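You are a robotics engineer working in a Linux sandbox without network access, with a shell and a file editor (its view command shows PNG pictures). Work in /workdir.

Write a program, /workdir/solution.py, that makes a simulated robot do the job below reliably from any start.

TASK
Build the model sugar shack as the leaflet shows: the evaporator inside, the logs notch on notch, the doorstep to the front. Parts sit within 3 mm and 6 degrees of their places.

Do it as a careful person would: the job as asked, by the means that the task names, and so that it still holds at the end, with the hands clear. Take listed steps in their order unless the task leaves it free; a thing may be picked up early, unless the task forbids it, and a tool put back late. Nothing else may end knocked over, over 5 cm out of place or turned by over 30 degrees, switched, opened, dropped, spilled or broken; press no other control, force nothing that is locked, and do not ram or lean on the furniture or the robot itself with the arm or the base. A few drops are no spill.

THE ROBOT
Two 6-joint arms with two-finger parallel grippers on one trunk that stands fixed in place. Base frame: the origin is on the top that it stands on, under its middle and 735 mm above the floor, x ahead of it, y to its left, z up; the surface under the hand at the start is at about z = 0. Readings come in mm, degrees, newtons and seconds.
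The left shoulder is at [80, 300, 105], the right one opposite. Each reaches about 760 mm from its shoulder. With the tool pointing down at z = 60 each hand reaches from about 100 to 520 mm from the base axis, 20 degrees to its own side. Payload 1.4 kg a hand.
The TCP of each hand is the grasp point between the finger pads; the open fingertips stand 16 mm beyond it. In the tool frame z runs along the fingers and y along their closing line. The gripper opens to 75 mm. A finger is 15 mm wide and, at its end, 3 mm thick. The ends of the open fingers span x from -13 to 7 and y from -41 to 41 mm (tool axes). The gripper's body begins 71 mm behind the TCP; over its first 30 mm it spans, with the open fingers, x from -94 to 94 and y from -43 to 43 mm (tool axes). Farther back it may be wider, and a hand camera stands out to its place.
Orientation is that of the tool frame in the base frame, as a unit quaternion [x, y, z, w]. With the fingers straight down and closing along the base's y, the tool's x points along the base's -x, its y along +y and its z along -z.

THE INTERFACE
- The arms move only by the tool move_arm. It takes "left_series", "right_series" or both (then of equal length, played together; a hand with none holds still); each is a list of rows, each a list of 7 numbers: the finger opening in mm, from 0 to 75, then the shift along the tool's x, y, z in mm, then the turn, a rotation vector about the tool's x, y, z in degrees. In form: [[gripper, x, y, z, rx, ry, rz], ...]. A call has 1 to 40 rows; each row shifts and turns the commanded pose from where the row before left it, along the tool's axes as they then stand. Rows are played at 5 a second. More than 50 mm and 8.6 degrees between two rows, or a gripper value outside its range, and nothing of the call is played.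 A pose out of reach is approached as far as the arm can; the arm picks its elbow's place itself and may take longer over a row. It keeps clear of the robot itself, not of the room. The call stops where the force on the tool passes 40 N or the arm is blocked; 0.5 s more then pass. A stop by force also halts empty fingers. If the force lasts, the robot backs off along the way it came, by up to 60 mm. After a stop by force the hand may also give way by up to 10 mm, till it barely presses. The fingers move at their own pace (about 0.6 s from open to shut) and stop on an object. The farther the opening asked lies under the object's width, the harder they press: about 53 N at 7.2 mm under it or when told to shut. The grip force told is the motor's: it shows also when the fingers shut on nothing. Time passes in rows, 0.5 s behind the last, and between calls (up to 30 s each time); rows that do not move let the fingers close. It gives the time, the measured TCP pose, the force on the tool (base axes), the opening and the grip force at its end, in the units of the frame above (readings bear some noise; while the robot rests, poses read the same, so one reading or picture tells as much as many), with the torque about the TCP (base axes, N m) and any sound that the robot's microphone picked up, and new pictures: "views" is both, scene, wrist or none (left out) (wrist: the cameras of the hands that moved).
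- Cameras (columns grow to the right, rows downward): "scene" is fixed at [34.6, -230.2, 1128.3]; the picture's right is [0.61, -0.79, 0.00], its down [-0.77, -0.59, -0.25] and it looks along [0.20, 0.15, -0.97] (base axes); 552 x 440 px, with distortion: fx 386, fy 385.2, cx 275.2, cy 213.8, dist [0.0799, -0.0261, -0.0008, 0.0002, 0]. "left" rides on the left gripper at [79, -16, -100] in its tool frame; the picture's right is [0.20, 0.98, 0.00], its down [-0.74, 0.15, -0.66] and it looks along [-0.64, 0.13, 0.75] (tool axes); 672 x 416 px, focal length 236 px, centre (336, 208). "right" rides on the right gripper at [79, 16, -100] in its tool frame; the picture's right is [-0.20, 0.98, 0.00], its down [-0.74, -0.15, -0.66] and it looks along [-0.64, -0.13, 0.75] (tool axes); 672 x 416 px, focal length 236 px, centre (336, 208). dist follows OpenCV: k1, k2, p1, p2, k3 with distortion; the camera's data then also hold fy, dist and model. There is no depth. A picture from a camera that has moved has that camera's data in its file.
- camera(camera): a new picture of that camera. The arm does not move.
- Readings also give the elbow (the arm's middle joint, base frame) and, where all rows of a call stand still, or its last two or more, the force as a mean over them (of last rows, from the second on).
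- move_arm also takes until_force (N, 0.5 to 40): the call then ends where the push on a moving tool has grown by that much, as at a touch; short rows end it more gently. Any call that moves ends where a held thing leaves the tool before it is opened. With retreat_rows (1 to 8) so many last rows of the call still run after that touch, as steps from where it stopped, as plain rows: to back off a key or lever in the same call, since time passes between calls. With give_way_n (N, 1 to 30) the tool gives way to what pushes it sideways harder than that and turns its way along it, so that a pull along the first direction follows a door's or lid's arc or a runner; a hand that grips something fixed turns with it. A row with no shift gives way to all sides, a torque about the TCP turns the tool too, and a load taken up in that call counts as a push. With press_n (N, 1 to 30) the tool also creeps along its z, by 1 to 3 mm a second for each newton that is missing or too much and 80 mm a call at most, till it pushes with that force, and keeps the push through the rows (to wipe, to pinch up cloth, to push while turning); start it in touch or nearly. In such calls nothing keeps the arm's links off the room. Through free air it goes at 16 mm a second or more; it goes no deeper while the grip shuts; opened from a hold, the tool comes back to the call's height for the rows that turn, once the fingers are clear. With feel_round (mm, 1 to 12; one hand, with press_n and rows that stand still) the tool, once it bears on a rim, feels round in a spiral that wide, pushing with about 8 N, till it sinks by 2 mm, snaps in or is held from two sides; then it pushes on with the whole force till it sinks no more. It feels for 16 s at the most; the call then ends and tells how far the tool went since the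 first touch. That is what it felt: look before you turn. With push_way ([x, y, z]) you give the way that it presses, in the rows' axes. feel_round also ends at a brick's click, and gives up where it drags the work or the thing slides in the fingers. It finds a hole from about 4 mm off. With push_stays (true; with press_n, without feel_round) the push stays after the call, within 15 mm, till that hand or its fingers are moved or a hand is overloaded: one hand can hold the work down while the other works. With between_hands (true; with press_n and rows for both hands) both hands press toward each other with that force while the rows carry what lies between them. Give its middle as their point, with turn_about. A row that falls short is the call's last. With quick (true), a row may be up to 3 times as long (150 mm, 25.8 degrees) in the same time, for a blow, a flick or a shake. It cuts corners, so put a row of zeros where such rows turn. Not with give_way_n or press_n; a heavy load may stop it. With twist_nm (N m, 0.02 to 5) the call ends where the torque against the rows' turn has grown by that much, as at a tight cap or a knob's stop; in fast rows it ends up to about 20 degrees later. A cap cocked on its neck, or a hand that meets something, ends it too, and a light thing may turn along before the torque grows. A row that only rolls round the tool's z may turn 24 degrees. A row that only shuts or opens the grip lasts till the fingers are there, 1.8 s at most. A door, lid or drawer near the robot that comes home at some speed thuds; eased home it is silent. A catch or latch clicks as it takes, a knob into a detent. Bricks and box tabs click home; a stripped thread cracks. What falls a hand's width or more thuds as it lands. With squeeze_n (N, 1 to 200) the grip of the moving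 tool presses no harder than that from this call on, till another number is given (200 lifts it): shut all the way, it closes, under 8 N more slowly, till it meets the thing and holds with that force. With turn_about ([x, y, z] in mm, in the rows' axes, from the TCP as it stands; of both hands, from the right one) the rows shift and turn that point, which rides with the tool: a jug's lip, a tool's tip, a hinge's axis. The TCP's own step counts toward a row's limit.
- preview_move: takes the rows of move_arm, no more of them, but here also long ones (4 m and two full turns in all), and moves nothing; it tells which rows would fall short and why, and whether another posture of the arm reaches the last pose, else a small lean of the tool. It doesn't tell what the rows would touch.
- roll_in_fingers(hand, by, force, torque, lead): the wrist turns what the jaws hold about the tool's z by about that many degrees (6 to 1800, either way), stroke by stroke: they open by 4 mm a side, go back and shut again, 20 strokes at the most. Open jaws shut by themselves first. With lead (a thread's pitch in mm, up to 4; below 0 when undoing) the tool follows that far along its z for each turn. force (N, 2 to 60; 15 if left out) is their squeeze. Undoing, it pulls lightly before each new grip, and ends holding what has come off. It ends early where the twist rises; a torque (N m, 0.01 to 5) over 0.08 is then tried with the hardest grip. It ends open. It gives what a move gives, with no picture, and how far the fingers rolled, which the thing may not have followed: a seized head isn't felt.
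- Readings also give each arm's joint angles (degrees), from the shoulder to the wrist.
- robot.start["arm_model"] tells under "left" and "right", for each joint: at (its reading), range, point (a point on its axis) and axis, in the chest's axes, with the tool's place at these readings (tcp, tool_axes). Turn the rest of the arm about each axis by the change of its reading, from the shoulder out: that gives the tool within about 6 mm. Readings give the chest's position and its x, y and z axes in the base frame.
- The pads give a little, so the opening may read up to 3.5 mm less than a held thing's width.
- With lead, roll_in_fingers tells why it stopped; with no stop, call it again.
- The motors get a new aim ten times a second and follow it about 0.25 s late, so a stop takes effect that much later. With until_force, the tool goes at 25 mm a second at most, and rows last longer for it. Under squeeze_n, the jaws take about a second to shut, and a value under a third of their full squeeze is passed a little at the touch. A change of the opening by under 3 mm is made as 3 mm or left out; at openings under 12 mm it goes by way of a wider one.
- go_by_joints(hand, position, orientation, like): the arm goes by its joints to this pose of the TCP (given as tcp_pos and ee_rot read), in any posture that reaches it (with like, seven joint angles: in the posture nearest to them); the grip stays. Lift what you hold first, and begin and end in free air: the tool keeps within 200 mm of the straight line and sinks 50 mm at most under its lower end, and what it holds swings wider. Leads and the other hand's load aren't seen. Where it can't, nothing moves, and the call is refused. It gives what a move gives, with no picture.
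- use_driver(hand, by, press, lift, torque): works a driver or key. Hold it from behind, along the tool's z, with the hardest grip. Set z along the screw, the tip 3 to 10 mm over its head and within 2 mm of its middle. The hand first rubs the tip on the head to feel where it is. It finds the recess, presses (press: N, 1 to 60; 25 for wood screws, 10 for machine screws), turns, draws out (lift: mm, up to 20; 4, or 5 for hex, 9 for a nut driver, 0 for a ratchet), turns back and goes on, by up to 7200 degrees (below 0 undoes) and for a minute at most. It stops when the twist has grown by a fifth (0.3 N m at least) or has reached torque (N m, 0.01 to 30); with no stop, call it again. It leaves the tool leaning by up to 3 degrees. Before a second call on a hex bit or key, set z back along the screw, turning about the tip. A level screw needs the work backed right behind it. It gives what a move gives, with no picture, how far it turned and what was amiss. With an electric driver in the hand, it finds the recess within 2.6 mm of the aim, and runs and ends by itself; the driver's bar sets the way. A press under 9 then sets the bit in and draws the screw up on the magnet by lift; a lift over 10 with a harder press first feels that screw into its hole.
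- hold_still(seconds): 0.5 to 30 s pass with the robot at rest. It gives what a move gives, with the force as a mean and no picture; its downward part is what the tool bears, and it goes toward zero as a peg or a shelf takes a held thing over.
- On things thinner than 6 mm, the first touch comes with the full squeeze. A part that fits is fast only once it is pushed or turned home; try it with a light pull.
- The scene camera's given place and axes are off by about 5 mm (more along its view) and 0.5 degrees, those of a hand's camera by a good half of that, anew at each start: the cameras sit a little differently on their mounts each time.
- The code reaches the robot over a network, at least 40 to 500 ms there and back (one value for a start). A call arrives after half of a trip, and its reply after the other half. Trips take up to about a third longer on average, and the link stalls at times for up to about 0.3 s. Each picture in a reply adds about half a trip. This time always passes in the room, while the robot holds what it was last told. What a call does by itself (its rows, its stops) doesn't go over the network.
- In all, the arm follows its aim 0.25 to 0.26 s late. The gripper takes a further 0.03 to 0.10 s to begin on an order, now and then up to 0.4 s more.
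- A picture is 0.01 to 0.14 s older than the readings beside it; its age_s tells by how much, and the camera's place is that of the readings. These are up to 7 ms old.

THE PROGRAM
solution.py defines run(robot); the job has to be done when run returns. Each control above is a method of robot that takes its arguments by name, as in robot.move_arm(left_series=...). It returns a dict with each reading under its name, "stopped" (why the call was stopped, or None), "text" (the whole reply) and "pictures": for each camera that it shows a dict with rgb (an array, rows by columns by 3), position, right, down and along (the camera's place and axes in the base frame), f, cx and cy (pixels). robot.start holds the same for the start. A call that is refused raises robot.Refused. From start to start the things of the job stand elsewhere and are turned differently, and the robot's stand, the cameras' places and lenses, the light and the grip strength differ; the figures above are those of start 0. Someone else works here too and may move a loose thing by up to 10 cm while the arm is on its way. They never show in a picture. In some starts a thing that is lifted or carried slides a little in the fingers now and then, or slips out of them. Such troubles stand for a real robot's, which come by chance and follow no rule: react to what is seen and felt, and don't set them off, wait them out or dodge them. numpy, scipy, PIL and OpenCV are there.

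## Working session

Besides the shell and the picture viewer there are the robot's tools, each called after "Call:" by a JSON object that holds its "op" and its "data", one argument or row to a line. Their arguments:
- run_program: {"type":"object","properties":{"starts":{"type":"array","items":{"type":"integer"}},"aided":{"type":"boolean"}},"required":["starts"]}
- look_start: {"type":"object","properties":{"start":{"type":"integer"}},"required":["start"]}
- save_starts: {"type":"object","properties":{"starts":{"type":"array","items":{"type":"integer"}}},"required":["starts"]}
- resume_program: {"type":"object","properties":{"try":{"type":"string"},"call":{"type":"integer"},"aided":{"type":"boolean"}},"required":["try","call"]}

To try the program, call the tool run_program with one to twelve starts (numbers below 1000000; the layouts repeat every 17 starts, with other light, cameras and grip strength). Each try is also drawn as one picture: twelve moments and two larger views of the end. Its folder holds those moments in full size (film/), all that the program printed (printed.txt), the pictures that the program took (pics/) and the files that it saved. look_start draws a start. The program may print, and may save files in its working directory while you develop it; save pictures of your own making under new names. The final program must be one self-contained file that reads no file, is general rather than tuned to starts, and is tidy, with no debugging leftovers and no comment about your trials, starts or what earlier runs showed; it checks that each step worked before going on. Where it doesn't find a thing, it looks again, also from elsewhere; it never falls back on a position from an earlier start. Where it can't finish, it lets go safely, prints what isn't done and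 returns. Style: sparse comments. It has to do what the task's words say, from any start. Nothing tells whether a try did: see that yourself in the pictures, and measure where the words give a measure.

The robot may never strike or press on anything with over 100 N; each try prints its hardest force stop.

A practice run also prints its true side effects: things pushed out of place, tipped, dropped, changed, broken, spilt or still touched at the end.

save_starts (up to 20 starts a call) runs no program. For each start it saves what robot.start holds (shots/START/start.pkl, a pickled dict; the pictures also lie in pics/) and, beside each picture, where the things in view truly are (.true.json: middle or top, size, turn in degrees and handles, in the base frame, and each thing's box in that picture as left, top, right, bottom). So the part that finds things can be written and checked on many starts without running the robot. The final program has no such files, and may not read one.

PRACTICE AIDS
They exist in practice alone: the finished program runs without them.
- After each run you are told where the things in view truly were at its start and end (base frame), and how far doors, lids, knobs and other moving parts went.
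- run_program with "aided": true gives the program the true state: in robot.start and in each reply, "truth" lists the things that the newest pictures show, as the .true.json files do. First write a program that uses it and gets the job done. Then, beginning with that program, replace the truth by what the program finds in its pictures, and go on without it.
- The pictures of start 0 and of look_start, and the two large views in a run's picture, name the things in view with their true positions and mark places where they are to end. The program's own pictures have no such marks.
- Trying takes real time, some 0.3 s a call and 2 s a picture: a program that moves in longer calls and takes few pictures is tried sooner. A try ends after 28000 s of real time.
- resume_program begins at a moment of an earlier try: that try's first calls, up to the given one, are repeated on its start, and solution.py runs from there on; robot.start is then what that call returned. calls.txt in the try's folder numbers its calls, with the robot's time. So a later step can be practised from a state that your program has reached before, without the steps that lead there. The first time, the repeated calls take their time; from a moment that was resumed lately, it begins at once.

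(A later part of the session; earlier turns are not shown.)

```bash
cd /workdir && cat src/c0_colour.py | cut -c1-200 && cat src/c1_vision.py
```

```text
# ---------------------------------------------------------------- colours

# Per material, blobs of log(red / green), log(green / blue) and log(green), each less the table's:
# share, mean, standard deviations, correlations.
COLOURS = {
    'table': [(.79, 0, .01, -.01, .024, .045, .16, .43, -.35, -.14),
              (.19, 0, .01, -.01, .024, .045, .16, .43, -.35, -.14),
              (.02, -.08, -.2, .19, .059, .097, .24, .85, -.72, -.58)],
    'light wood': [(.87, .18, .05, -.35, .04, .089, .21, .54, -.52, -.25),
                   (.13, .23, .22, -.75, .058, .103, .25, .65, -.55, -.6)],
    'dark wood': [(.82, .13, -.23, -.75, .066, .083, .22, .73, -.44, -.38),
                  (.18, .13, -.03, -.9, .106, .113, .34, .43, -.6, -.54)],
    'green': [(.92, -.42, -.02, -.17, .028, .048, .19, -.37, -.15, -.01),
              (.08, -.27, .15, -.77, .126, .153, .35, .03, -.1, -.78)],
    'red': [(.57, .73, -.3, -.86, .072, .06, .2, .38, -.38, -.48),
            (.43, .49, -.33, -.61, .142, .091, .25, .41, -.74, -.51)],
    'blue': [(.73, -.5, -.8, -.48, .086, .071, .21, .86, -.28, -.26),
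             (.27, -.3, -.62, -.79, .085, .098, .3, .86, .31, .19)],
    'yellow': [(.64, .03, .6, .11, .028, .174, .17, .36, -.52, -.04),
               (.36, .14, .77, -.45, .051, .219, .26, .26, -.66, .16)],
    'grey': [(.87, -.16, -.34, -.31, .056, .084, .31, .85, -.59, -.48),
             (.13, -.36, -.69, -.72, .113, .122, .27, .89, -.47, -.55)],
    'dark': [(.68, -.01, -.12, -1.41, .051, .116, .27, .71, -.25, -.1),
             (.32, -.14, -.39, -1.08, .053, .083, .21, .77, -.04, .12)],
    'white': [(.62, -.19, -.4, .33, .029, .042, .24, .41, -.45, -.38),
              (.38, 0, -.23, -.44, .263, .109, .33, -.38, -.66, -.15)],
    'steel': [(.68, -.22, -.44, -.32, .03, .043, .37, .43, -.28, -.05),
              (.2, -.13, -.34, -.32, .062, .087, .2, .85, -.04, -.04),
              (.12, -.02, -.11, -.41, .041, .096, .16, .71, .05, .02)],
}
COLOUR_LOW, COLOUR_STEP, COLOUR_BINS = np.array([-1.3, -1.7, -2.6]), np.array([.03, .05, .15]), np.array([100, 70, 28])
LIKELY, SURE = .8, .92  # shares of a thing's edges that the picture bears out
GREYS = np.isin(MATERIALS, ['grey', 'dark', 'white', 'steel'])
ALIKE = np.eye(len(GREYS), dtype=bool) | np.outer(GREYS, GREYS)


def colour_table():
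    """Log densities of every colour bin for each material; the last stands for mirrors and what is unknown."""
    colours = COLOUR_LOW + (np.indices(COLOUR_BINS).reshape(3, -1).T + .5) * COLOUR_STEP
    density = np.zeros((len(colours), len(COLOURS)))
    for i, material in enumerate(COLOURS):
        for share, *blob in COLOURS[material]:
            ab, al, bl = blob[6:]
            covariance = np.array([[1, ab, al], [ab, 1, bl], [al, bl, 1]]) * np.outer(blob[3:6], blob[3:6]) * 1.5
            d = colours - blob[:3]
            square = (d @ np.linalg.inv(covariance) * d).sum(1)
            density[:, i] += share * (1 + square / 9) ** -6 / np.sqrt(np.linalg.det(covariance))
    return np.float32(np.log(np.c_[density, .8 * density[:, 0] + .2 * density.mean(1)] + .3))


COLOUR_TABLE = colour_table()
WOOD = np.float32(COLOUR_TABLE[:, 0] > np.maximum(COLOUR_TABLE[:, 1:-1].max(1), 1))


def colour_features(rgb):
    red, green, blue = np.moveaxis(np.log(rgb + 6), -1, 0)
    return np.stack([red - green, green - blue, green], -1)


# ---------------------------------------------------------------- pictures

def camera_pose(picture):
    axes = np.array([picture['right'], picture['down'], picture['along']], float).T
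    return pose(picture['position'], Rotation.from_matrix(axes).as_matrix())


class View:
    """A picture with its optics. Poses handed to it are in the camera's frame."""

    def __init__(self, picture, camera, table_colour=(.3, .55, 4.7)):
        self.camera, self.rgb = camera, np.asarray(picture['rgb'], np.float32)
        self.height, self.width = self.rgb.shape[:2]
        self.focal = np.array([picture['f'], picture.get('fy', picture['f'])], float)
        self.centre = np.array([picture['cx'], picture['cy']], float) - .5
        if picture.get('dist') is not None:
            K = np.array([[self.focal[0], 0, self.centre[0]], [0, self.focal[1], self.centre[1]], [0, 0, 1]])
            self.rgb = cv2.undistort(self.rgb, K, np.array(picture['dist'], float))
        features = colour_features(cv2.GaussianBlur(self.rgb, (0, 0), .7))
        self.table_colour = self.wood_colour(features, table_colour)
        bins = np.clip((features - self.table_colour - COLOUR_LOW) / COLOUR_STEP, 0, COLOUR_BINS - 1).astype(np.int32)
        self.colour = np.ravel_multi_index(np.moveaxis(bins, -1, 0), COLOUR_BINS)
        self.wood = WOOD[self.colour]

    def wood_colour(self, features, before):
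        """The table's colour, against which all others are taken."""
        pixels = self.grid(6)
        seen = features[pixels[:, 1], pixels[:, 0]][over_table(self.on_level(pixels, 0))]
        wood = seen[(seen[:, 0] > .03) & (seen[:, 0] < .6) & (seen[:, 1] > .22) & (seen[:, 1] > .9 * seen[:, 0])]
        return np.median(wood, 0) if len(wood) > 250 else np.array(before)

    def grid(self, step):
        return np.mgrid[step // 2:self.height:step, step // 2:self.width:step].reshape(2, -1)[::-1].T

    def project(self, points):
        return points[..., :2] * (1 / np.maximum(points[..., 2:], 1)) * self.focal + self.centre

    def rays(self, pixels):
        return np.c_[(pixels - self.centre) / self.focal, np.ones(len(pixels))]

    def on_level(self, pixels, height):
        camera = self.camera.placed()
        rays = self.rays(pixels) @ camera[:3, :3].T
        return camera[:3, 3] + rays * (height - camera[2, 3]) / np.minimum(rays[:, 2:], -1e-6)

    def inside(self, pixels, margin=0):
        u, v = pixels[..., 0], pixels[..., 1]
        return (u >= margin) & (v >= margin) & (u <= self.width - 1 - margin) & (v <= self.height - 1 - margin)

    def at(self, image, pixels):
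        u, v = (np.clip(pixels[..., i] + .5, 0, n - 1).astype(int) for i, n in enumerate((self.width, self.height)))
        return image[v, u]

    def odds(self, pixels, material, other=-1):
        """Log odds that the pixels show the material rather than the other."""
        colour = self.at(self.colour, pixels)
        return np.clip(COLOUR_TABLE[colour, material] - COLOUR_TABLE[colour, other], -2, 2)

    def covered(self, bodies):
        """The picture's part that the bodies cover."""
        mask = np.zeros((self.height, self.width), np.uint8)
        for shape, T in bodies:
            for points, _ in shape.solids:
                points = carry(T, points)
                front, back = points[points[:, 2] > 8], points[points[:, 2] <= 8]
                if len(front):
                    cut = front[:, None] + (back - front[:, None]) * (front[:, None, 2:] - 8) / (
                        front[:, None, 2:] - back[:, 2:])
                    outline = np.int32(np.rint(self.project(np.vstack([front, cut.reshape(-1, 3)]))))
                    cv2.fillConvexPoly(mask, cv2.convexHull(outline), 1)
        return mask

    def bounds(self, shape, T):
        corners = carry(T, shape.corners)
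        if corners[:, 2].min() < 5:
            return np.array([[0, 0], [self.width, self.height]]) - 1e4 * (corners[:, 2].max() < 5)
        outline = self.project(corners)
        return np.array([outline.min(0), outline.max(0)])

    def near(self, bodies, others, margin=30):
        """Those of the others that may overlap the bodies in the picture."""
        own = np.vstack([self.bounds(*body) for body in bodies])
        low, high = own.min(0) - margin, own.max(0) + margin
        return [other for other in others for a, b in [self.bounds(*other)] if ((a < high) & (b > low)).all()]

    def cast(self, bodies, pixels):
        """Depth, body, material and normal seen at the pixels."""
        rays = self.rays(pixels)
        depth, body = np.full(len(rays), np.inf), np.full(len(rays), -1)
        material, normal = np.full(len(rays), -1), np.zeros((len(rays), 3))
        for i, (shape, T) in enumerate(bodies):
            low, high = self.bounds(shape, T)
            near = np.flatnonzero(((pixels >= low) & (pixels <= high)).all(1))
            if len(near):
                t, face = shape.cast(-T[:3, 3] @ T[:3, :3], rays[near] @ T[:3, :3])
                closer = t < depth[near]
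                near, face = near[closer], face[closer]
                depth[near], body[near] = t[closer], i
                material[near], normal[near] = shape.face_material[face], shape.planes[face, :3] @ T[:3, :3].T
        return depth, body, material, normal

    def appearance(self, kinds, hiders):
        """Pixels that parts (kind, pose) should show, what share of them that is, and the mean odds of their colours."""
        points = np.vstack([carry(T, kind.surface[0]) for kind, T in kinds])
        normals = np.vstack([kind.surface[1] @ T[:3, :3].T for kind, T in kinds])
        materials = np.concatenate([kind.surface[2] for kind, _ in kinds])
        area = np.maximum(-(points * normals).sum(1), 0) * self.focal.prod() / np.maximum(points[:, 2], 40) ** 3
        pixels = self.project(points)
        shown = np.flatnonzero((area > 0) & (points[:, 2] > 10) & self.inside(pixels))
        if not len(shown):
            return 0, 0, 0
        depth, body = self.cast([(kind.shape, T) for kind, T in kinds] + hiders, pixels[shown])[:2]
        bare = depth > points[shown, 2] - 1
        area[shown[~bare & (body < len(kinds))]] = 0
        shown = shown[bare]
        seen = area[shown].sum() + 1e-9
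        return seen, seen / (area.sum() + 1e-9), area[shown] @ self.odds(pixels[shown], materials[shown]) / seen

    def edge_points(self, bodies, hiders, spacing):
        """Points on the bodies' visible edges, with their outward normals and the materials on both sides."""
        found = []
        for i, (shape, T) in enumerate(bodies):
            ends = carry(T, shape.corners)[shape.edges]
            facing = (shape.sides @ T[:3, :3].T * ends[:, :1]).sum(2) < 0
            use = (facing[:, 0] != facing[:, 1]) | (facing[:, 0] & shape.sharp)
            use = np.flatnonzero(use & (ends[:, :, 2].min(1) > 10))
            run = np.diff(self.project(ends[use]), axis=1)[:, 0]
            length = np.linalg.norm(run, axis=1) + 1e-9
            count = np.where(length > 1.5, np.clip(np.round(length / spacing), 1, 150), 0).astype(int)
            k = np.repeat(np.arange(len(use)), count)
            share = (np.arange(len(k)) - (np.cumsum(count) - count)[k] + .5) / count[k]
            a, b = ends[use[k], 0], ends[use[k], 1]
            share = share * a[:, 2] / (share * a[:, 2] + (1 - share) * b[:, 2])
            found.append(np.c_[a + (b - a) * share[:, None], (run / length[:, None])[k, ::-1] * (1, -1),
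                               np.minimum(length / np.maximum(count, 1) / spacing, 1)[k], shape.drawn[use[k]],
                               np.full(len(k), i)])
        found = np.vstack(found)
        found = found[self.inside(self.project(found[:, :3]), 3)]
        points, normals, drawn = found[:, :3], found[:, 3:5], found[:, 6] > 0
        pixels = self.project(points)
        seen = self.cast(bodies + hiders, np.vstack([pixels - .4 * normals, pixels + .4 * normals]))
        depth, body, material, normal = (np.stack(np.split(a, 2)) for a in seen)
        miss = np.abs(depth - points[:, 2])
        grazing = np.clip(abs((normal * points).sum(2)) / points[:, 2] * 5, .12, 1)
        own = (body == found[:, 7]) & (miss * grazing < 1 + .02 * points[:, 2])
        flip = own[1] & (~own[0] | (miss[1] < miss[0]))
        normals = np.where(flip[:, None], -normals, normals)
        inner, outer = np.where(flip, material[::-1], material)
        beyond = np.where(flip, depth[0], depth[1]) - points[:, 2]
        differs = (inner != outer) | ((normal[0] * normal[1]).sum(1) < .72) | (beyond > 2 + .02 * points[:, 2])
        keep = own.any(0) & (differs | drawn) & (beyond > -1 - .02 * points[:, 2])
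        return dict(points=points[keep], pixels=pixels[keep], normals=normals[keep], weight=found[keep, 5],
                    inner=inner[keep], outer=outer[keep])

    def edge_scores(self, edges, reach):
        """How much each place along the edge points' normals looks like that edge, in half-pixel steps."""
        steps = np.arange(-reach - 4, reach + 4.1, .5)
        grid = edges['pixels'][:, None] + edges['normals'][:, None] * steps[:, None]
        along = edges['normals'][:, None, ::-1] * (1.2, -1.2)
        colour = sum(cv2.remap(self.rgb, np.float32(grid + k * along), None, cv2.INTER_LINEAR,
                               borderMode=cv2.BORDER_REPLICATE) for k in (-1, 0, 1)) / 3
        contrast = np.linalg.norm(colour[:, 10:-6] - colour[:, 6:-10], axis=2)
        strength = contrast / (contrast + 6 + .12 * colour[:, 8:-8].mean(2))
        total = np.cumsum(self.odds(grid, edges['inner'][:, None], edges['outer'][:, None]), axis=1)
        drop = ((total[:, 7:-9] - total[:, 1:-15]) - (total[:, 14:-2] - total[:, 8:-8])) / 6 / 3.5
        least = np.where((edges['outer'] < 0) & ~over_table(self.on_level(edges['pixels'], 0)), .35, .02)[:, None]
        agreement = np.where(ALIKE[edges['inner'], edges['outer']][:, None], .45, np.clip(.15 + drop, least, 1))
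        return strength * agreement * self.inside(grid[:, 8:-8], 1), contrast

    def fit(self, bodies, start, prior, hiders, spacing=4):
        """Move bodies, given relative to a frame, as one onto their edges in the picture.

        The prior is the covariance of the frame's error along its own axes."""
        frame, stiffness = start, np.linalg.inv(prior)
        for stage, width in enumerate((0, 0, 2.2, 1.3, .8)):
            edges = self.edge_points([(shape, frame @ T) for shape, T in bodies], hiders, spacing)
            if len(edges['points']) < 8:
                return None
            p, n, weight = edges['points'], edges['normals'] * self.focal, edges['weight']
            pull = np.c_[n, -(n * p[:, :2]).sum(1) / p[:, 2]] / p[:, 2:] @ frame[:3, :3]
            J = np.c_[pull, np.cross(carry(inv(frame), p), pull)]
            moved = pose_twist(inv(start) @ frame)
            if not width:
                wander = np.percentile(np.sqrt(((J @ prior) * J).sum(1)), 80)
                reach = int(np.clip(2.5 * wander, 4, 8 if stage else 45))
                scores = self.edge_scores(edges, reach)[0] * weight[:, None]
                frame = frame @ twist_pose(best_shift(scores, J, moved, stiffness, reach))
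                continue
            reach = int(2.5 * width + 1.5)
            scores, contrast = self.edge_scores(edges, reach)
            steps = np.arange(-reach, reach + .1, .5)
            peak = (contrast[:, 1:-1] >= contrast[:, :-2]) & (contrast[:, 1:-1] >= contrast[:, 2:])
            k = 1 + (scores[:, 1:-1] * peak * np.exp(-.5 * (steps[1:-1] / (1.5 * width)) ** 2)).argmax(1)
            rows = np.arange(len(k))
            a, b, c = (contrast[rows, k + i] for i in (-1, 0, 1))
            offset = steps[k] + np.clip(.25 * (c - a) / np.maximum(2 * b - a - c, 1e-6), -.25, .25)
            quality = scores[rows, k] * peak[rows, k - 1]
            shift = np.zeros(6)
            for _ in range(4):
                close = np.clip(1 - ((offset - J @ shift) / (2.5 * width)) ** 2, 0, 1) ** 2
                trusted = J.T * weight * quality * close
                shift = np.linalg.solve(trusted @ J + stiffness, trusted @ offset - stiffness @ moved)
            frame = frame @ twist_pose(shift)
        matched = (np.abs(offset - J @ shift) < 1.2) & (quality > .08)
        return Fit(frame=frame, information=trusted @ J, pull=trusted @ (offset - J @ shift), edges=edges,
                   matched=matched, count=weight.sum(), match=weight @ matched / weight.sum(),
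                   score=weight @ (quality * close) / weight.sum())

    def match(self, parts, T, prior, hiders):
        """Fit parts (kind, pose relative to T) to the picture; None if they are hardly in view."""
        hiders = self.near([(kind.shape, T @ local) for kind, local in parts], hiders, 80)
        area, share, _ = self.appearance([(kind, T @ local) for kind, local in parts], hiders)
        if area < 60 or share < .2 and area < 1500:
            return None
        fit = self.fit([(kind.shape, local) for kind, local in parts], T, prior, hiders, np.clip(area ** .5 / 25, 2.5, 6))
        if fit is None or fit.count < 15:
            return None
        fit.area, fit.share, fit.colour = self.appearance([(kind, fit.frame @ local) for kind, local in parts], hiders)
        fit.match *= np.clip(.7 + .3 * fit.colour, 0, 1)
        fit.merit = fit.count * (fit.match - .7)
        return fit

    def roll_odds(self, kind, T, hiders):
        """Log odds of each roll of a log, from its outline at the notches. The side toward its shadow counts less."""
        level = T @ turn(X, -roll_of(self.camera.placed() @ T))
        eye, odds = inv(level)[:3, 3], np.zeros(len(ROLLS))
        hidden = self.covered(self.near([(kind.shape, T)], hiders))
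        across = np.cross(X, eye) / np.hypot(*eye[1:])
        stations = np.array([(-3, -2, -.5, .5, 2, 3), (-18, -16, -14, 14, 16, 18)])[..., None, None]
        for x, side in itertools.product((-kind.notch, kind.notch), (across, -across)):
            pixels = self.project(carry(level, (x + stations) * X + np.arange(1.25, 14, .5)[:, None] * side))
            wood = np.clip(self.odds(pixels, kind.surface[2][0], 0).mean(1) / 3 + .5, 0, 1)
            neck, body = 1 + wood.sum(1) / 2
            if self.inside(pixels, 2).all() and not self.at(hidden, pixels).any() and abs(body - 9.3) < 1.5:
                doubt = (.25 + .25 * np.linalg.norm(eye - x * X) / self.focal[0]) * (1 + 5 * max(-side[2], 0) ** 2)
                off = (body - neck - notch_outline(eye, x)) / (doubt + 5 * wood[:, -4:].mean())
                odds -= 1.5 * np.log1p(off ** 2 / 3)
        return odds

    def guesses(self, kind, rest, free, rng):
        """Poses at which the free pixels show this kind's colours with bare table in front, best first."""
        points, normals, materials = kind.surface
        rest = shifted(rest, -carry(rest, points).mean(0) * (1, 1, 0))
        points, normals = carry(rest, points), normals @ rest[:3, :3].T
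        telling = (normals[:, 2] > -.5 * np.linalg.norm(normals, axis=1)) & (materials != MATERIALS.index('any'))
        use = rng.permutation(np.flatnonzero(telling & (points[:, 2] < 110)))[:110]
        points, normals, materials = points[use], np.float32(normals[use]), materials[use]
        size, top, camera = kind.shape.size, points[:, 2].max(), self.camera.placed()
        border, outward = footprint(carry(rest, kind.shape.corners), 6 + size / 60)

        def merit(guess):
            T = np.tile(SAME, (len(guess), 1, 1))
            T[:, :3, :3], T[:, :2, 3] = spin(2, guess[:, 2]), guess[:, :2]
            T = np.float32(inv(camera) @ T)
            eye = -np.einsum('gk,gkj->gj', T[:, :3, 3], T[:, :3, :3])
            area = np.maximum(eye @ normals.T - (points * normals).sum(1), 0)
            pixels = self.project(carry(T, points))
            seen = area * self.inside(pixels) * self.at(free, pixels)
            own = (seen * self.odds(pixels, materials)).sum(1) / (.7 * area + .3 * seen + 1e-9).sum(1)
            pixels = self.project(carry(T, border))
            shown = (eye @ outward.T > -6 * camera[2, 3] / top) * self.inside(pixels) * self.at(free, pixels)
            bare = (shown * self.at(self.wood, pixels)).sum(1) / (shown.sum(1) + 1)
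            return own * bare ** 2

        pixels = self.grid(2)
        odds = np.max([self.odds(pixels, m) for m in np.unique(materials)], 0) * self.at(free, pixels)
        radius = size * self.focal[0] / camera[2, 3] / 2
        blobs = cv2.GaussianBlur(np.maximum(odds, 0).reshape((self.height // 2, -1)), (0, 0), 1 + radius / 16).ravel()
        places = self.on_level(pixels, rng.choice(points[:, 2], (len(pixels), 1)))[:, :2]
        chance = np.maximum(blobs - .25, 0) * self.at(cv2.blur(self.wood, (int(2 * radius) + 9,) * 2), pixels) ** 2
        chance = np.float64(chance) * in_reach(places) * (np.linalg.norm(places - camera[:2, 3], axis=1) < 2 * camera[2, 3])
        if np.count_nonzero(chance) < 6:
            return
        guess = np.c_[places[rng.choice(len(chance), 2500, p=chance / chance.sum())], rng.uniform(*kind.yaws, 2500)]
        guess[:, :2] += rng.normal(0, size / 30, (len(guess), 2))
        merits = merit(guess)
        for _ in range(kind.count + 3):
            keep = np.argsort(-merits)[:300]
            guess, merits = guess[keep], np.minimum(merits[keep], merit(guess[keep]))
            first = best = guess[merits.argmax()]
            if merits.max() < .1:
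                return
            for width in (1, .6, .35, .2):
                tries = best + np.r_[np.zeros((1, 3)), rng.normal(0, width, (120, 3))] * (size / 12, size / 12, 14)
                scores = merit(tries)
                best = tries[scores.argmax()]
            if scores.max() > .25:
                yield pose((*best[:2], 0)) @ turn(Z, best[2]) @ rest
            for place in (first, best):
                merits[np.linalg.norm(guess[:, :2] - place[:2], axis=1) < size / 8] = 0


def footprint(corners, margin):
    """Points on the table round a lying shape, and their outward directions."""
    foot = corners[corners[:, 2] < 14, :2]
    foot = foot[ConvexHull(foot).vertices]
    sides = np.roll(foot, -1, 0) - foot
    length = np.linalg.norm(sides, axis=1)
    along = np.linspace(0, length.sum(), 28, endpoint=False)
    k = np.searchsorted(np.cumsum(length), along)
    points = np.r_[foot[k] + sides[k] * (1 - (np.cumsum(length)[k] - along) / length[k])[:, None], foot]
    outward = (sides / length[:, None])[:, ::-1] * (1, -1)
    outward = np.r_[outward[k], np.roll(outward, 1, 0)]
    return np.c_[points + margin * outward, np.zeros(len(points))], np.c_[outward, np.zeros(len(points))]


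def over_table(places):
    return (places[..., 0] > -40) & (places[..., 0] < 680) & (abs(places[..., 1]) < 680)


def in_reach(places):
    return (places[..., 0] > -90) & (np.hypot(places[..., 0] - 60, abs(places[..., 1]) - 300) < 740)


def best_shift(scores, J, moved, stiffness, reach):
    """Search the pose shift under which most edge points land on edges, narrowing a cloud of guesses."""
    rng, mean = np.random.default_rng(0), np.zeros(6)
    cloud = np.linalg.inv(stiffness + (J.T @ J) / len(J) / reach ** 2 * 2)
    pick = np.arange(0, len(J), 1 + len(J) // 160)
    scores, J = np.float32(scores[pick]), J[pick]
    for _ in range(7 if reach > 8 else 3):
        blur = max(1, round(1.2 * np.sqrt(((J @ cloud) * J).sum(1).mean())))
        smooth = cv2.blur(cv2.dilate(scores, np.ones((1, blur))), (blur | 1, 1))
        smooth[:, [0, -1]] = smooth.mean(1, keepdims=True)
        guesses = mean + rng.standard_normal((600, 6)) @ np.linalg.cholesky(cloud).T
        k = np.clip(np.rint(2 * (guesses @ J.T + reach)), 0, scores.shape[1] - 1).astype(int)
        total = guesses + moved
        merit = smooth[np.arange(len(J)), k].mean(1) - .003 * ((total @ stiffness) * total).sum(1)
        best = guesses[np.argsort(-merit)[:30]]
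        mean, cloud = best.mean(0), np.cov(best.T) + .12 * cloud
    return mean
```

```bash
cd /workdir && cat build.py ed.py sn.py tr.py sm.py t51.py t72.py drops.py spy.py x_dev.py; ls runs | tail -30
```

```text
import sys,glob
def source(extra=(),skip=()):
    return '\n\n'.join(open(f).read() for f in sorted(glob.glob('/workdir/src/*.py')) if not any(s in f for s in skip))+''.join('\n\n'+open(f).read() for f in extra)
if __name__=='__main__':
    open('/workdir/solution.py','w').write(source(sys.argv[1:]))
def sub(f,a,b,n=1):
    s=open(f).read();assert s.count(a)>=1,(f,a);assert n==0 or s.count(a)==n,(f,a,s.count(a));open(f,'w').write(s.replace(a,b))
def between(f,a,b,new):
    s=open(f).read();i=s.index(a);j=s.index(b,i+1) if b else len(s);open(f,'w').write(s[:i]+new+s[j:])
GEO,B,V,K,A,P,G,H=['/workdir/src/%s.py'%n for n in 'a_geom b_parts c1_vision d_belief e_arm f_plan g_scene h_job'.split()]
import os;os.environ.setdefault('OMP_NUM_THREADS','1');os.environ.setdefault('OPENBLAS_NUM_THREADS','1')
import lib,snap
from lib import *
from mont import mont
from replay import draw,yaw
def get(run,n):
    s=Fit(**snap.load(vars(lib),'/workdir/runs/%s/snap/%03d.pkl'%(run,n)));s.picture['rgb']=cv2.imdecode(s.picture['rgb'],1);s.S=s.B.scene
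    s.arm=next((a for a in s.S.arms if a.camera is s.camera),None);return s
def tw(T): v=pose_twist(T);return np.r_[v[:3],np.degrees(v[3:])]
def werr(A,T): return np.r_[A[:3,3]-T[:3,3],np.degrees(Rotation.from_matrix(A[:3,:3]@T[:3,:3].T).as_rotvec())]
def crop(view,fit,s=4,pad=25,dots=True,size=None):
    P=fit.edges['pixels'];lo=np.maximum(P.min(0)-pad,0).astype(int);hi=np.minimum(P.max(0)+pad,(view.width,view.height)).astype(int)
    if size: s=size/(hi-lo).max()
    im=cv2.resize(view.rgb[lo[1]:hi[1],lo[0]:hi[0],::-1].astype(np.uint8),None,fx=s,fy=s,interpolation=cv2.INTER_CUBIC)
    if dots:
        for p,m in zip(P,fit.matched): cv2.circle(im,tuple(np.int32(((p-lo+.5)*s-.5)*16)),20,(255,255,0) if m else (255,0,255),-1,cv2.LINE_AA,4)
    im=im[::-1,::-1]
    if size: im=np.pad(im,((0,size+2-im.shape[0]),(0,size+2-im.shape[1]),(0,0)))
    return im.copy()
import pickle,sys,numpy as np
def log(run):
    f=open('/workdir/runs/%s/log.pkl'%run,'rb');L=[]
    while True:
        try: L.append(pickle.load(f))
        except EOFError: return L
def moves(run):
    "changes of things lying on the table"
    seen={}
    for i,(n,kw,o) in enumerate(log(run)):
        for t in o.get('truth') or []:
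            c=np.array(t['centre']);key=(t['name'],*np.round(c).astype(int).tolist(),round(t['yaw']),t['tilt'])
            if key not in seen:
                near=[k for k in seen if k[0]==key[0] and np.abs(np.subtract(k[1:4],key[1:4])).max()<=1 and k[5]==key[5]]
                if not near and t['foot_top_z'][0]<2 and i: print(i,'t%.0f'%o['time_s'],key)
            seen[key]=i
if __name__=='__main__':
    for r in sys.argv[1:]:
        print(r,[(t['name'],t['centre'],t['tilt']) for t in log(r)[0][2]['truth'] if t['tilt']]);moves(r)
import re,sys,glob,numpy as np
V=lambda s:[np.array(x.split(),float) for x in re.findall(r'\[([-\d. e]+)\]',s)]
for d in sorted(sum([glob.glob('runs/%s*'%a) for a in sys.argv[1:]],[])):
    out=[];last=None
    for l in open(d+'/trace.txt'):
        w=l.split()
        if l.startswith('STEP'):
            if w[1]!=last: out.append(' | %s%s'%(w[2][:2],w[1]))
            last=w[1]
        if ' PLAN' in l: out.append(' %s%s%s'%('L' if ' left' in l else 'R',re.search(r'tilt (\d+)',l)[1],'' if 'spot None' in l else '*'))
        if 'LOWER' in l: out.append(' ok' if 'True' in l else ' x%.0f'%V(l)[0][2])
        if 'CHECK' in l and 'False' in l: out.append(' BAD')
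        if 'TROUBLE' in l: out.append(' !'+''.join(x[0] for x in w[-6:-2]))
        if 'SEARCH' in l and last: out.append(' S')
        if 'Traceback' in l: out.append(' CRASH')
        if l.startswith('END'): out.append(' END '+w[1])
    s=''.join(out);s=re.sub(r'\| (..\d+) ([LR]\d+) ok (?=\||END)','',s)
    print(d[5:],s[:int(700)])
import re,glob,sys,numpy as np,collections
R=collections.defaultdict(list)
for d in sorted(sum([glob.glob('runs/%s*'%a) for a in sys.argv[1:]],[])):
    last={}
    for l in open(d+'/trace.txt'):
        if l.startswith('  TRUTH base'):
            for m in re.finditer(r' (\d+):(-?\d+),(-?\d+),(-?\d+)',l): last[int(m[1])]=[int(v) for v in m.groups()[1:]]
    for k,v in last.items():
        if abs(v[2])<2 or k>15: R[k].append(v)
for k in sorted(R): v=np.array(R[k]);print(k,len(v),v.mean(0).round(1),v.std(0).round(1),np.linalg.norm(v,axis=1).max().round(1))
import re,glob,sys
for d in sorted(glob.glob('runs/%s*'%sys.argv[1])):
    print('==',d[5:]);cur=None;c0=0;call=0
    for l in open(d+'/trace.txt'):
        w=l.split();m=re.search(r'call (\d+)',l)
        if m: call=int(m[1])
        if 'FAKEDROP' in l: m=re.match(r' FAKEDROP (.*) (lift|travel|seat) \[(.*)\]',l);cur=[m[1],m[2],'z'+m[3].split()[2]];c0=call
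        elif 'left the tool' in l and 'TROUBLE' in l: cur=['REAL'];c0=call
        elif cur is not None:
            if 'odd truth' in l and cur[0].split()[-1] in l: cur.append('T%s/z%s'%(w[-1],re.search(r'([\d.]+)\]',l)[1]))
            if l.startswith('       new'): cur.append('new:'+w[1][:3]+('P' if 'perched' in l else ''))
            if ' PLAN' in l and 'spot None' not in l: cur.append('*')
            if 'Traceback' in l: cur.append('CRASH')
            if l.startswith('RESULT'):
                if w[-1]=='False' or call-c0>90 or any(x[0]=='T' and float(x[1:].split('/')[0])>40 for x in cur[3:]) or any('P' in x for x in cur): print('  ',w[-1],call-c0,' '.join(cur)[:170])
                cur=None
FAKE=dict(arm=None,done=set(),step=None,began=0)
def fake_setup(robot):
    rng=np.random.default_rng(int(np.asarray(robot.start['pictures']['scene']['rgb'],np.int64).sum()))
    def hold(c,r,s,arm,thing,grip):
        st=FAKE['step']
        if st in FAKE['done'] or st not in FAKE['which']: return
        mode='lift' if getattr(st,'pseudo',0) else rng.choice(['lift','travel','seat'],p=cfg.get('MODES',(.35,.4,.25)))
        if grip.spot is not None and mode=='seat': mode='travel'
        FAKE.update(arm=arm,mode=mode,n=rng.integers(2,6),rows=rng.integers(2,8),looks=N[0])
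    wrap(Scene,'hold',None,hold)
    def step(s,st):
        if FAKE['step'] is not st: FAKE.update(step=st,began=CALLS[0])
    wrap(Builder,'build',step)
    if cfg['DROPS']=='short':
        def work(c,r,s):
            base=inv(B.base.placed());extra=[]
            for t in s.loose(GABLE)+s.loose(ROOF)+s.loose(CUPOLA):
                st=Step(t.kind,base@t.placed(),4);st.pseudo=1;st.thing=t;extra.append(st)
            B.steps[:]=B.steps[:6]+extra+B.steps[18:];FAKE['which']=list(B.steps)
        wrap(Scene,'start_work',None,work)
    else: FAKE['which']=[B.steps[i] for i in rng.choice(cfg['DROPS'],cfg.get('COUNT',4),replace=False)]
    complete=Builder.complete
    def forgiving(s,st):
        try: ok=complete(s,st)
        except Slow: ok=False
        FAKE['began']=CALLS[0]+500
        say('RESULT',st.kind.name,ok)
        if not ok:
            print('FAILED',st.kind.name)
            for a in s.arms:
                if a.held: s.withdraw()
            k=st.kind;n=sum(t.evidence>=2 and not t.doubted for t in s.scene.all_of(k));k.count=min(k.count,n)
        return ok or not st.kind.notch and cfg['DROPS']=='short'
    Builder.complete=forgiving
class Slow(Exception): pass
def faked(r,n,k):
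    if FAKE['step'] and CALLS[0]-FAKE['began']>330: raise Slow()
    arm=FAKE['arm']
    if not arm or not arm.held or n not in('move_arm','go_by_joints'): return getattr(r,n)(**k)
    key=arm.side+'_series';m=FAKE['mode'];go=False
    if n=='go_by_joints' and (m=='lift' or m=='seat' and N[0]>FAKE['looks']+1): FAKE['n']-=1;go=FAKE['n']<=0
    if m=='travel' and len(k.get(key,[]))>3: go=True
    if m=='lift' and k.get('views')=='wrist': go=True
    if not go: return getattr(r,n)(**k)
    slip=[[arm.width+5]+[0]*6]*2+[[arm.opening]+[0]*6]*2
    if m=='travel':
        rows=k[key];j=min(FAKE['rows'],len(rows)-2);slip=rows[:j]+[[arm.width+5]+x[1:] for x in rows[j:j+2]]+slip[1:]
    else: getattr(r,n)(**k)
    o=r.move_arm(**{key:slip,'views':'none'});o['stopped']='fake slip'
    FAKE['arm']=None;FAKE['done'].add(FAKE['step'])
    say(' FAKEDROP',arm.held.kind.name,m,np.round(o[arm.side+'_tcp_pos']),'opening',o[arm.side+'_opening'])
    return o
import pickle,time,traceback,os,copy
np.set_printoptions(precision=2,suppress=True,linewidth=220)
LOG=open('trace.txt','w');B=None
def say(*a): print(*a,file=LOG,flush=True)
def now(): return max(a.reply['time_s'] for a in B.arms)
def tw(T): v=pose_twist(T);return np.r_[v[:3],np.degrees(v[3:])]
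def wrap(cls,name,before=None,after=None):
    f=getattr(cls,name)
    def g(s,*a,**k):
        c=before(s,*a,**k) if before else None
        r=f(s,*a,**k)
        if after: after(c,r,s,*a,**k)
        return r
    setattr(cls,name,g)
def world_err(A,T): return np.r_[A[:3,3]-T[:3,3],np.degrees(Rotation.from_matrix(A[:3,:3]@T[:3,:3].T).as_rotvec())]
wrap(Arm,'nudge',lambda s,g:(s.q,s.aim),lambda c,r,s,g:say('   nudge z%.1f'%s.forward(g)[2,3],'err',world_err(s.tool.placed(),s.forward(g)),'dq',s.q-g,'lag',s.aim-s.q))
wrap(Arm,'travel',None,lambda c,r,s,p,*a:say('  travel',s.side,'t%.0f'%now(),len(p),'to',s.tool.placed()[:3,3].round(),'q',s.q.round(),'err',world_err(s.tool.placed(),s.forward(p[-1]))[:3]))
wrap(Arm,'grip',None,lambda c,r,s,o:say('  grip',o,'->',s.width,s.reply[s.side+'_grasp_force']))
_m=View.match
def m(s,parts,T,prior,hiders):
    f=_m(s,parts,T,prior,hiders)
    if f: f.kind=parts[0][0];f.thing=None;f.start=T;s.__dict__.setdefault('fits',[]).append(f)
    return f
View.match=m
def learned(c,r,s,view,thing,fit): fit.thing=thing
wrap(Scene,'learn',None,learned)
def save_view(view,tag):
    s=1.5;im=cv2.resize(view.rgb[:,:,::-1].astype(np.uint8),None,fx=s,fy=s,interpolation=cv2.INTER_CUBIC)
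    for f in view.__dict__.get('fits',[]):
        if f.thing or getattr(f,'show',0):
            for p,m in zip(f.edges['pixels'],f.matched): cv2.circle(im,tuple(np.int32(((p+.5)*s-.5)*16)),12,((255,255,0) if f.thing else (0,255,255)) if m else (255,0,255),-1,cv2.LINE_AA,4)
    os.makedirs('ov',exist_ok=True);cv2.imwrite('ov/%s.jpg'%tag,im[::-1,::-1],[1,90])
N=[0];ODD=set()
def looked(c,view,s,arm,*a,**k):
    N[0]+=1;save_view(view,'%03d'%N[0])
    say('  look #%d'%N[0],arm.side,'call',CALLS[0],'shift',world_err(arm.tool.placed(),c[0]),' '.join('%s%.2f'%(f.kind.name[:3],f.match) for f in view.__dict__.get('fits',[]) if f.thing),'+',[t.kind.name for t in s.scene.things if t not in c[1]],'-',[t.kind.name for t in c[1] if t not in s.scene.things],'?',[t.kind.name for t in s.scene.things if t.doubted])
    if cfg.get('DROPS'):
        for t in s.scene.things:
            if t not in c[1]: say('       new',t.kind.name,t.placed()[:3,3].round(),'up',t.placed()[2,:3].round(2),'perched' if t.perched else '')
        for x in arm.reply.get('truth') or []:
            if x.get('tilt') not in (0,180,None) and (k:=(x['name'],*np.round(np.array(x['centre'])/4))) not in ODD: ODD.add(k);say('       odd truth',x['name'],x['centre'],x['yaw'],x['tilt'])
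    for t in s.scene.all_of(BASE):
        if t in c[2] and t.seen_in is view: say('       base shift rel tool',world_err(c[0]@inv(arm.tool.placed())@t.placed(),c[2][t]))
wrap(Builder,'look',lambda s,arm,*a,**k:(arm.tool.placed(),list(s.scene.things),{t:t.placed() for t in s.scene.things}),looked)
def held(c,r,s,view,arm):
    L=view.__dict__.get('fits',[])[c[0]:]
    for f in L:
        f.show=1;d=pose_twist(inv(c[2])@f.frame) if c[2] is not None else np.zeros(6)
        say('       held fit m%.2f n%d px%.2f'%(f.match,f.count,np.sqrt(d@f.information@d/f.count/f.score)),'tool-axes shift',world_err(arm.camera.local@f.frame,arm.camera.local@f.start),'belief shift',world_err(arm.held.local,c[1]) if arm.held else None)
wrap(Scene,'follow_held',lambda s,view,arm:(len(view.__dict__.get('fits',[])),arm.held.local,arm.held.in_hand),held)
def truth(view,held=None):
    arm=next((a for a in B.arms if a.camera is view.camera),None);T=arm and arm.reply.get('truth')
    if not T: return
    T=[t for v in T.values() for t in v] if isinstance(T,dict) else T
    for t in T:
        if t['name']=='model base': TB[:]=[t]
    if not TB: return
    b=B.base.placed();yaw=np.degrees(np.arctan2(b[1,0],b[0,0]));y=TB[0]['yaw'];y+=180*round((yaw-y)/180)
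    F=pose((*TB[0]['centre'][:2],0))@turn(Z,y);out=[]
    for i,st in enumerate(B.steps):
        if st.thing and (st.thing is held if held else st.thing.parent is B.base):
            c=st.kind.shape.corners;c=carry(st.seat,(c.min(0)+c.max(0))/2)[0]
            D=[(carry(inv(F),t['centre'])[0]-c,t) for t in T if st.kind.name in t['name']]
            D=[d for d in D if np.linalg.norm(d[0])<8.5]
            if D: d,t=min(D,key=lambda d:np.linalg.norm(d[0]));TR[i]=d;out.append('%d:%s'%(i,','.join('%.0f'%(v+0.) for v in d.round()+0.))+('/t%s'%t['tilt'] if t.get('tilt') not in (0,180,None) else ''))
    say('  held truth' if held else '  TRUTH base',TB[0]['centre'][:2],y,' '.join(out))
TB=[];TR={}
def checked(c,r,s,view,thing,*a):
    for f in view.__dict__.get('fits',[])[c:]: f.show=1;say('  CHECK',r,'m%.2f s%.3f n%d share %.1f'%(f.match,f.score,f.count,f.share),world_err(inv(thing.parent.seen_from(view.camera)[0])@f.frame,thing.seat))
    say('  SEATS',' '.join('%d:%s'%(i,','.join('%.1f'%v for v in world_err(st.thing.local,st.thing.seat)[:3])) for i,st in enumerate(B.steps) if st.thing and st.thing.parent is B.base and i>=max(k for k,q in enumerate(B.steps) if q.thing is thing)-3))
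    save_view(view,'%03d'%N[0])
    try: truth(view)
    except Exception: say(traceback.format_exc()[-300:].replace('Traceback','TB'),str([a.reply.get('truth') for a in B.arms])[:600])
wrap(Scene,'check_seat',lambda s,view,*a:len(view.__dict__.get('fits',[])),checked)
def planned(c,g,s,step):
    T=g.thing.placed()@g.pick;say(' PLAN',step.kind.name,g.arm.side,'cost %.1f'%g.cost,'at',g.thing.placed()[:3,3].round(),'grasp',g.grasp[:3,3].round(),'w',g.width,g.span,'tilt %.0f'%np.degrees(np.arccos(-T[2,2].clip(-1,1))),'spot',None if g.spot is None else g.spot[:3,3].round(),'cpu %.1f'%(time.process_time()-c))
wrap(Builder,'plan',lambda s,step:time.process_time(),planned)
wrap(Builder,'build',lambda s,step:say('STEP',s.steps.index(step),step.kind.name,'t%.0f'%now(),'call',CALLS[0]))
wrap(Builder,'put',lambda s,*a,**k:say(' PUT call',CALLS[0]))
def lowered(c,r,s,arm,tool,*a): LOW[:]=[tool];say('  felt %.1f'%arm.above(tool(0)),'err',world_err(arm.tool.placed(),tool(0)))
LOW=[]
wrap(Builder,'lower',None,lowered)
def afresh(c,r,s,arm,focus):
    if LOW and arm.held and arm.above(LOW[0](0))<14 and c:
        h=arm.above(LOW[0](0));say('  LOWER',h<next(st.depth for st in s.steps if st.kind is arm.held.kind)/2,'err',np.r_[world_err(arm.tool.placed(),LOW[0](0))[:2],h],world_err(arm.tool.placed(),LOW[0](0))[2:])
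        try: truth(Fit(camera=arm.camera),arm.held)
        except Exception: say(traceback.format_exc()[-300:].replace('Traceback','TB'))
    LOW[:]=[]
wrap(Builder,'look_afresh',lambda s,arm,focus:bool(LOW),afresh)
wrap(Builder,'put',lambda s,*a:LOW.clear())
wrap(Builder,'inspect',lambda s,t:(t.roll_unsure(),N[0]),lambda c,r,s,t:c[0] and say(' INSPECTED',t.kind.name,t.local[:2,3].round(),'roll %.0f'%roll_of(t.local),'looks',N[0]-c[1],'chances',(t.roll_chances()*100).round().astype(int).tolist(),'true',[(x['centre'],x['tilt']) for a in s.arms for x in a.reply.get('truth') or [] if np.linalg.norm(x['centre']-t.local[:3,3])<12]))
wrap(Builder,'search',lambda s,kinds,*a:say(' SEARCH',[k.name for k in kinds]),lambda c,r,s,*a:say(' searched; missing',[k.name for k in s.scene.missing()],'t%.0f'%now(),[(t.kind.name[:3],*t.placed()[:2,3].round().astype(int).tolist()) for t in s.scene.things]))
_ti=Trouble.__init__
def ti(s,*a): say(' TROUBLE',*a,'call',CALLS[0]);_ti(s,*a)
Trouble.__init__=ti
CALLS=[0];cfg={}
class Count:
    def __init__(s,r): s.r=r;s.start=r.start;s.Refused=r.Refused
    def __getattr__(s,n):
        def f(**k):
            try: o=faked(s.r,n,k) if cfg.get('DROPS') else getattr(s.r,n)(**k)
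            except s.Refused as e: say(' REFUSED',n,e);raise
            CALLS[0]+=1
            if CALLS[0]>cfg.get('CAP',1900): raise RuntimeError('too long')
            for l in o.get('text','').split('\n'):
                if 'out of reach' in l or 'sound' in l.lower(): say(' TEXT',l[:200])
            return o
        return f
def spy_run(robot):
    global B,cfg
    if type(robot).__name__!='Mock':
        from dev import Log
        robot=Log(robot)
    say('TRUTHFORMAT',str(robot.start.get('truth'))[:300])
    B=Builder(Count(robot));cfg={};exec(open('/workdir/cfg.py').read(),cfg)
    if cfg.get('DROPS'): exec(open('/workdir/drops.py').read(),globals());fake_setup(robot)
    if cfg.get('STEPS'): B.steps=B.steps[:cfg['STEPS']]
    try:
        if cfg.get('RESUME'): resume(B.robot,*cfg['RESUME'])
        else: B.run()
    except Exception: say(traceback.format_exc());print(traceback.format_exc()[-600:])
    if TR: print('true offsets',' '.join('%d:%s'%(i,','.join('%.0f'%v for v in d.round()+0.)) for i,d in sorted(TR.items()) if np.linalg.norm(d)>2))
    say('END t%.0f'%now(),'calls',CALLS[0],'pics',N[0],'cpu %.0f'%time.process_time())
    print('t%.0f'%now(),'calls',CALLS[0],'pics',N[0])
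import snap
def snapshot(s,picture,camera,kinds=(),focus=()):
    if B is None or picture['rgb'].shape[0]<50 or os.getcwd().startswith('/tmp/mock'): return
    os.makedirs('snap',exist_ok=True);keep=s.outlines;s.outlines={};R=[a.reply for a in s.arms]
    for a in s.arms: a.reply={k:v for k,v in a.reply.items() if k!='pictures'}
    pic={**picture,'rgb':cv2.imencode('.png',picture['rgb'])[1]}
    snap.dump(globals(),dict(B=B,picture=pic,camera=camera,kinds=list(kinds),focus=focus),'snap/%03d.pkl'%(N[0]+1));s.outlines=keep
    for a,r in zip(s.arms,R): a.reply=r
wrap(Scene,'observe',snapshot)

def resume(robot,run,n,last=20):
    global B
    s=snap.load(globals(),'/workdir/runs/%s/snap/%03d.pkl'%(run,n));B=s['B'];N[0]=n;S=B.scene
    B.robot=S.robot=robot
    S.under_way=True
    for a in B.arms: a.robot=robot;a.reply=robot.start
    for t in S.things:
        if not hasattr(t,'roll_odds'): t.roll_odds,t.disturbed=5.5*(ROLLS==0),False
    for st,new in zip(B.steps,leaflet_steps()): st.__dict__.setdefault('stopovers',0);st.seat=new.seat
    s['picture']['rgb']=cv2.imdecode(s['picture']['rgb'],1);S.observe(s['picture'],s['camera'],s['kinds'],s['focus'])
    B.begin=lambda:None;search=B.search;S.start_work=lambda:(B.__dict__.pop('search'),B.__dict__.pop('begin'),S.__dict__.pop('start_work'));B.search=lambda *a:None
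    complete=Builder.complete
    Builder.complete=lambda s,st:True if s.steps.index(st)>=last or st.thing and st.thing.parent is s.base and not done[0] else (done.__setitem__(0,1),complete(s,st))[1]
    done=[0];B.run()
_run=run
def run(robot):
    import sys;sys.path.insert(0,'/workdir')
    exec(open('/workdir/spy.py').read(),globals())
    spy_run(robot)
023_start16
023_start3
023_start4
023_start5
023_start6
023_start8
025_start18
025_start19
025_start21
025_start22
025_start23
025_start24
025_start25
025_start26
025_start29
025_start30
025_start31
025_start32
026_start34
026_start36
026_start37
026_start38
026_start40
026_start41
026_start42
026_start43
026_start44
026_start45
026_start46
026_start50
```

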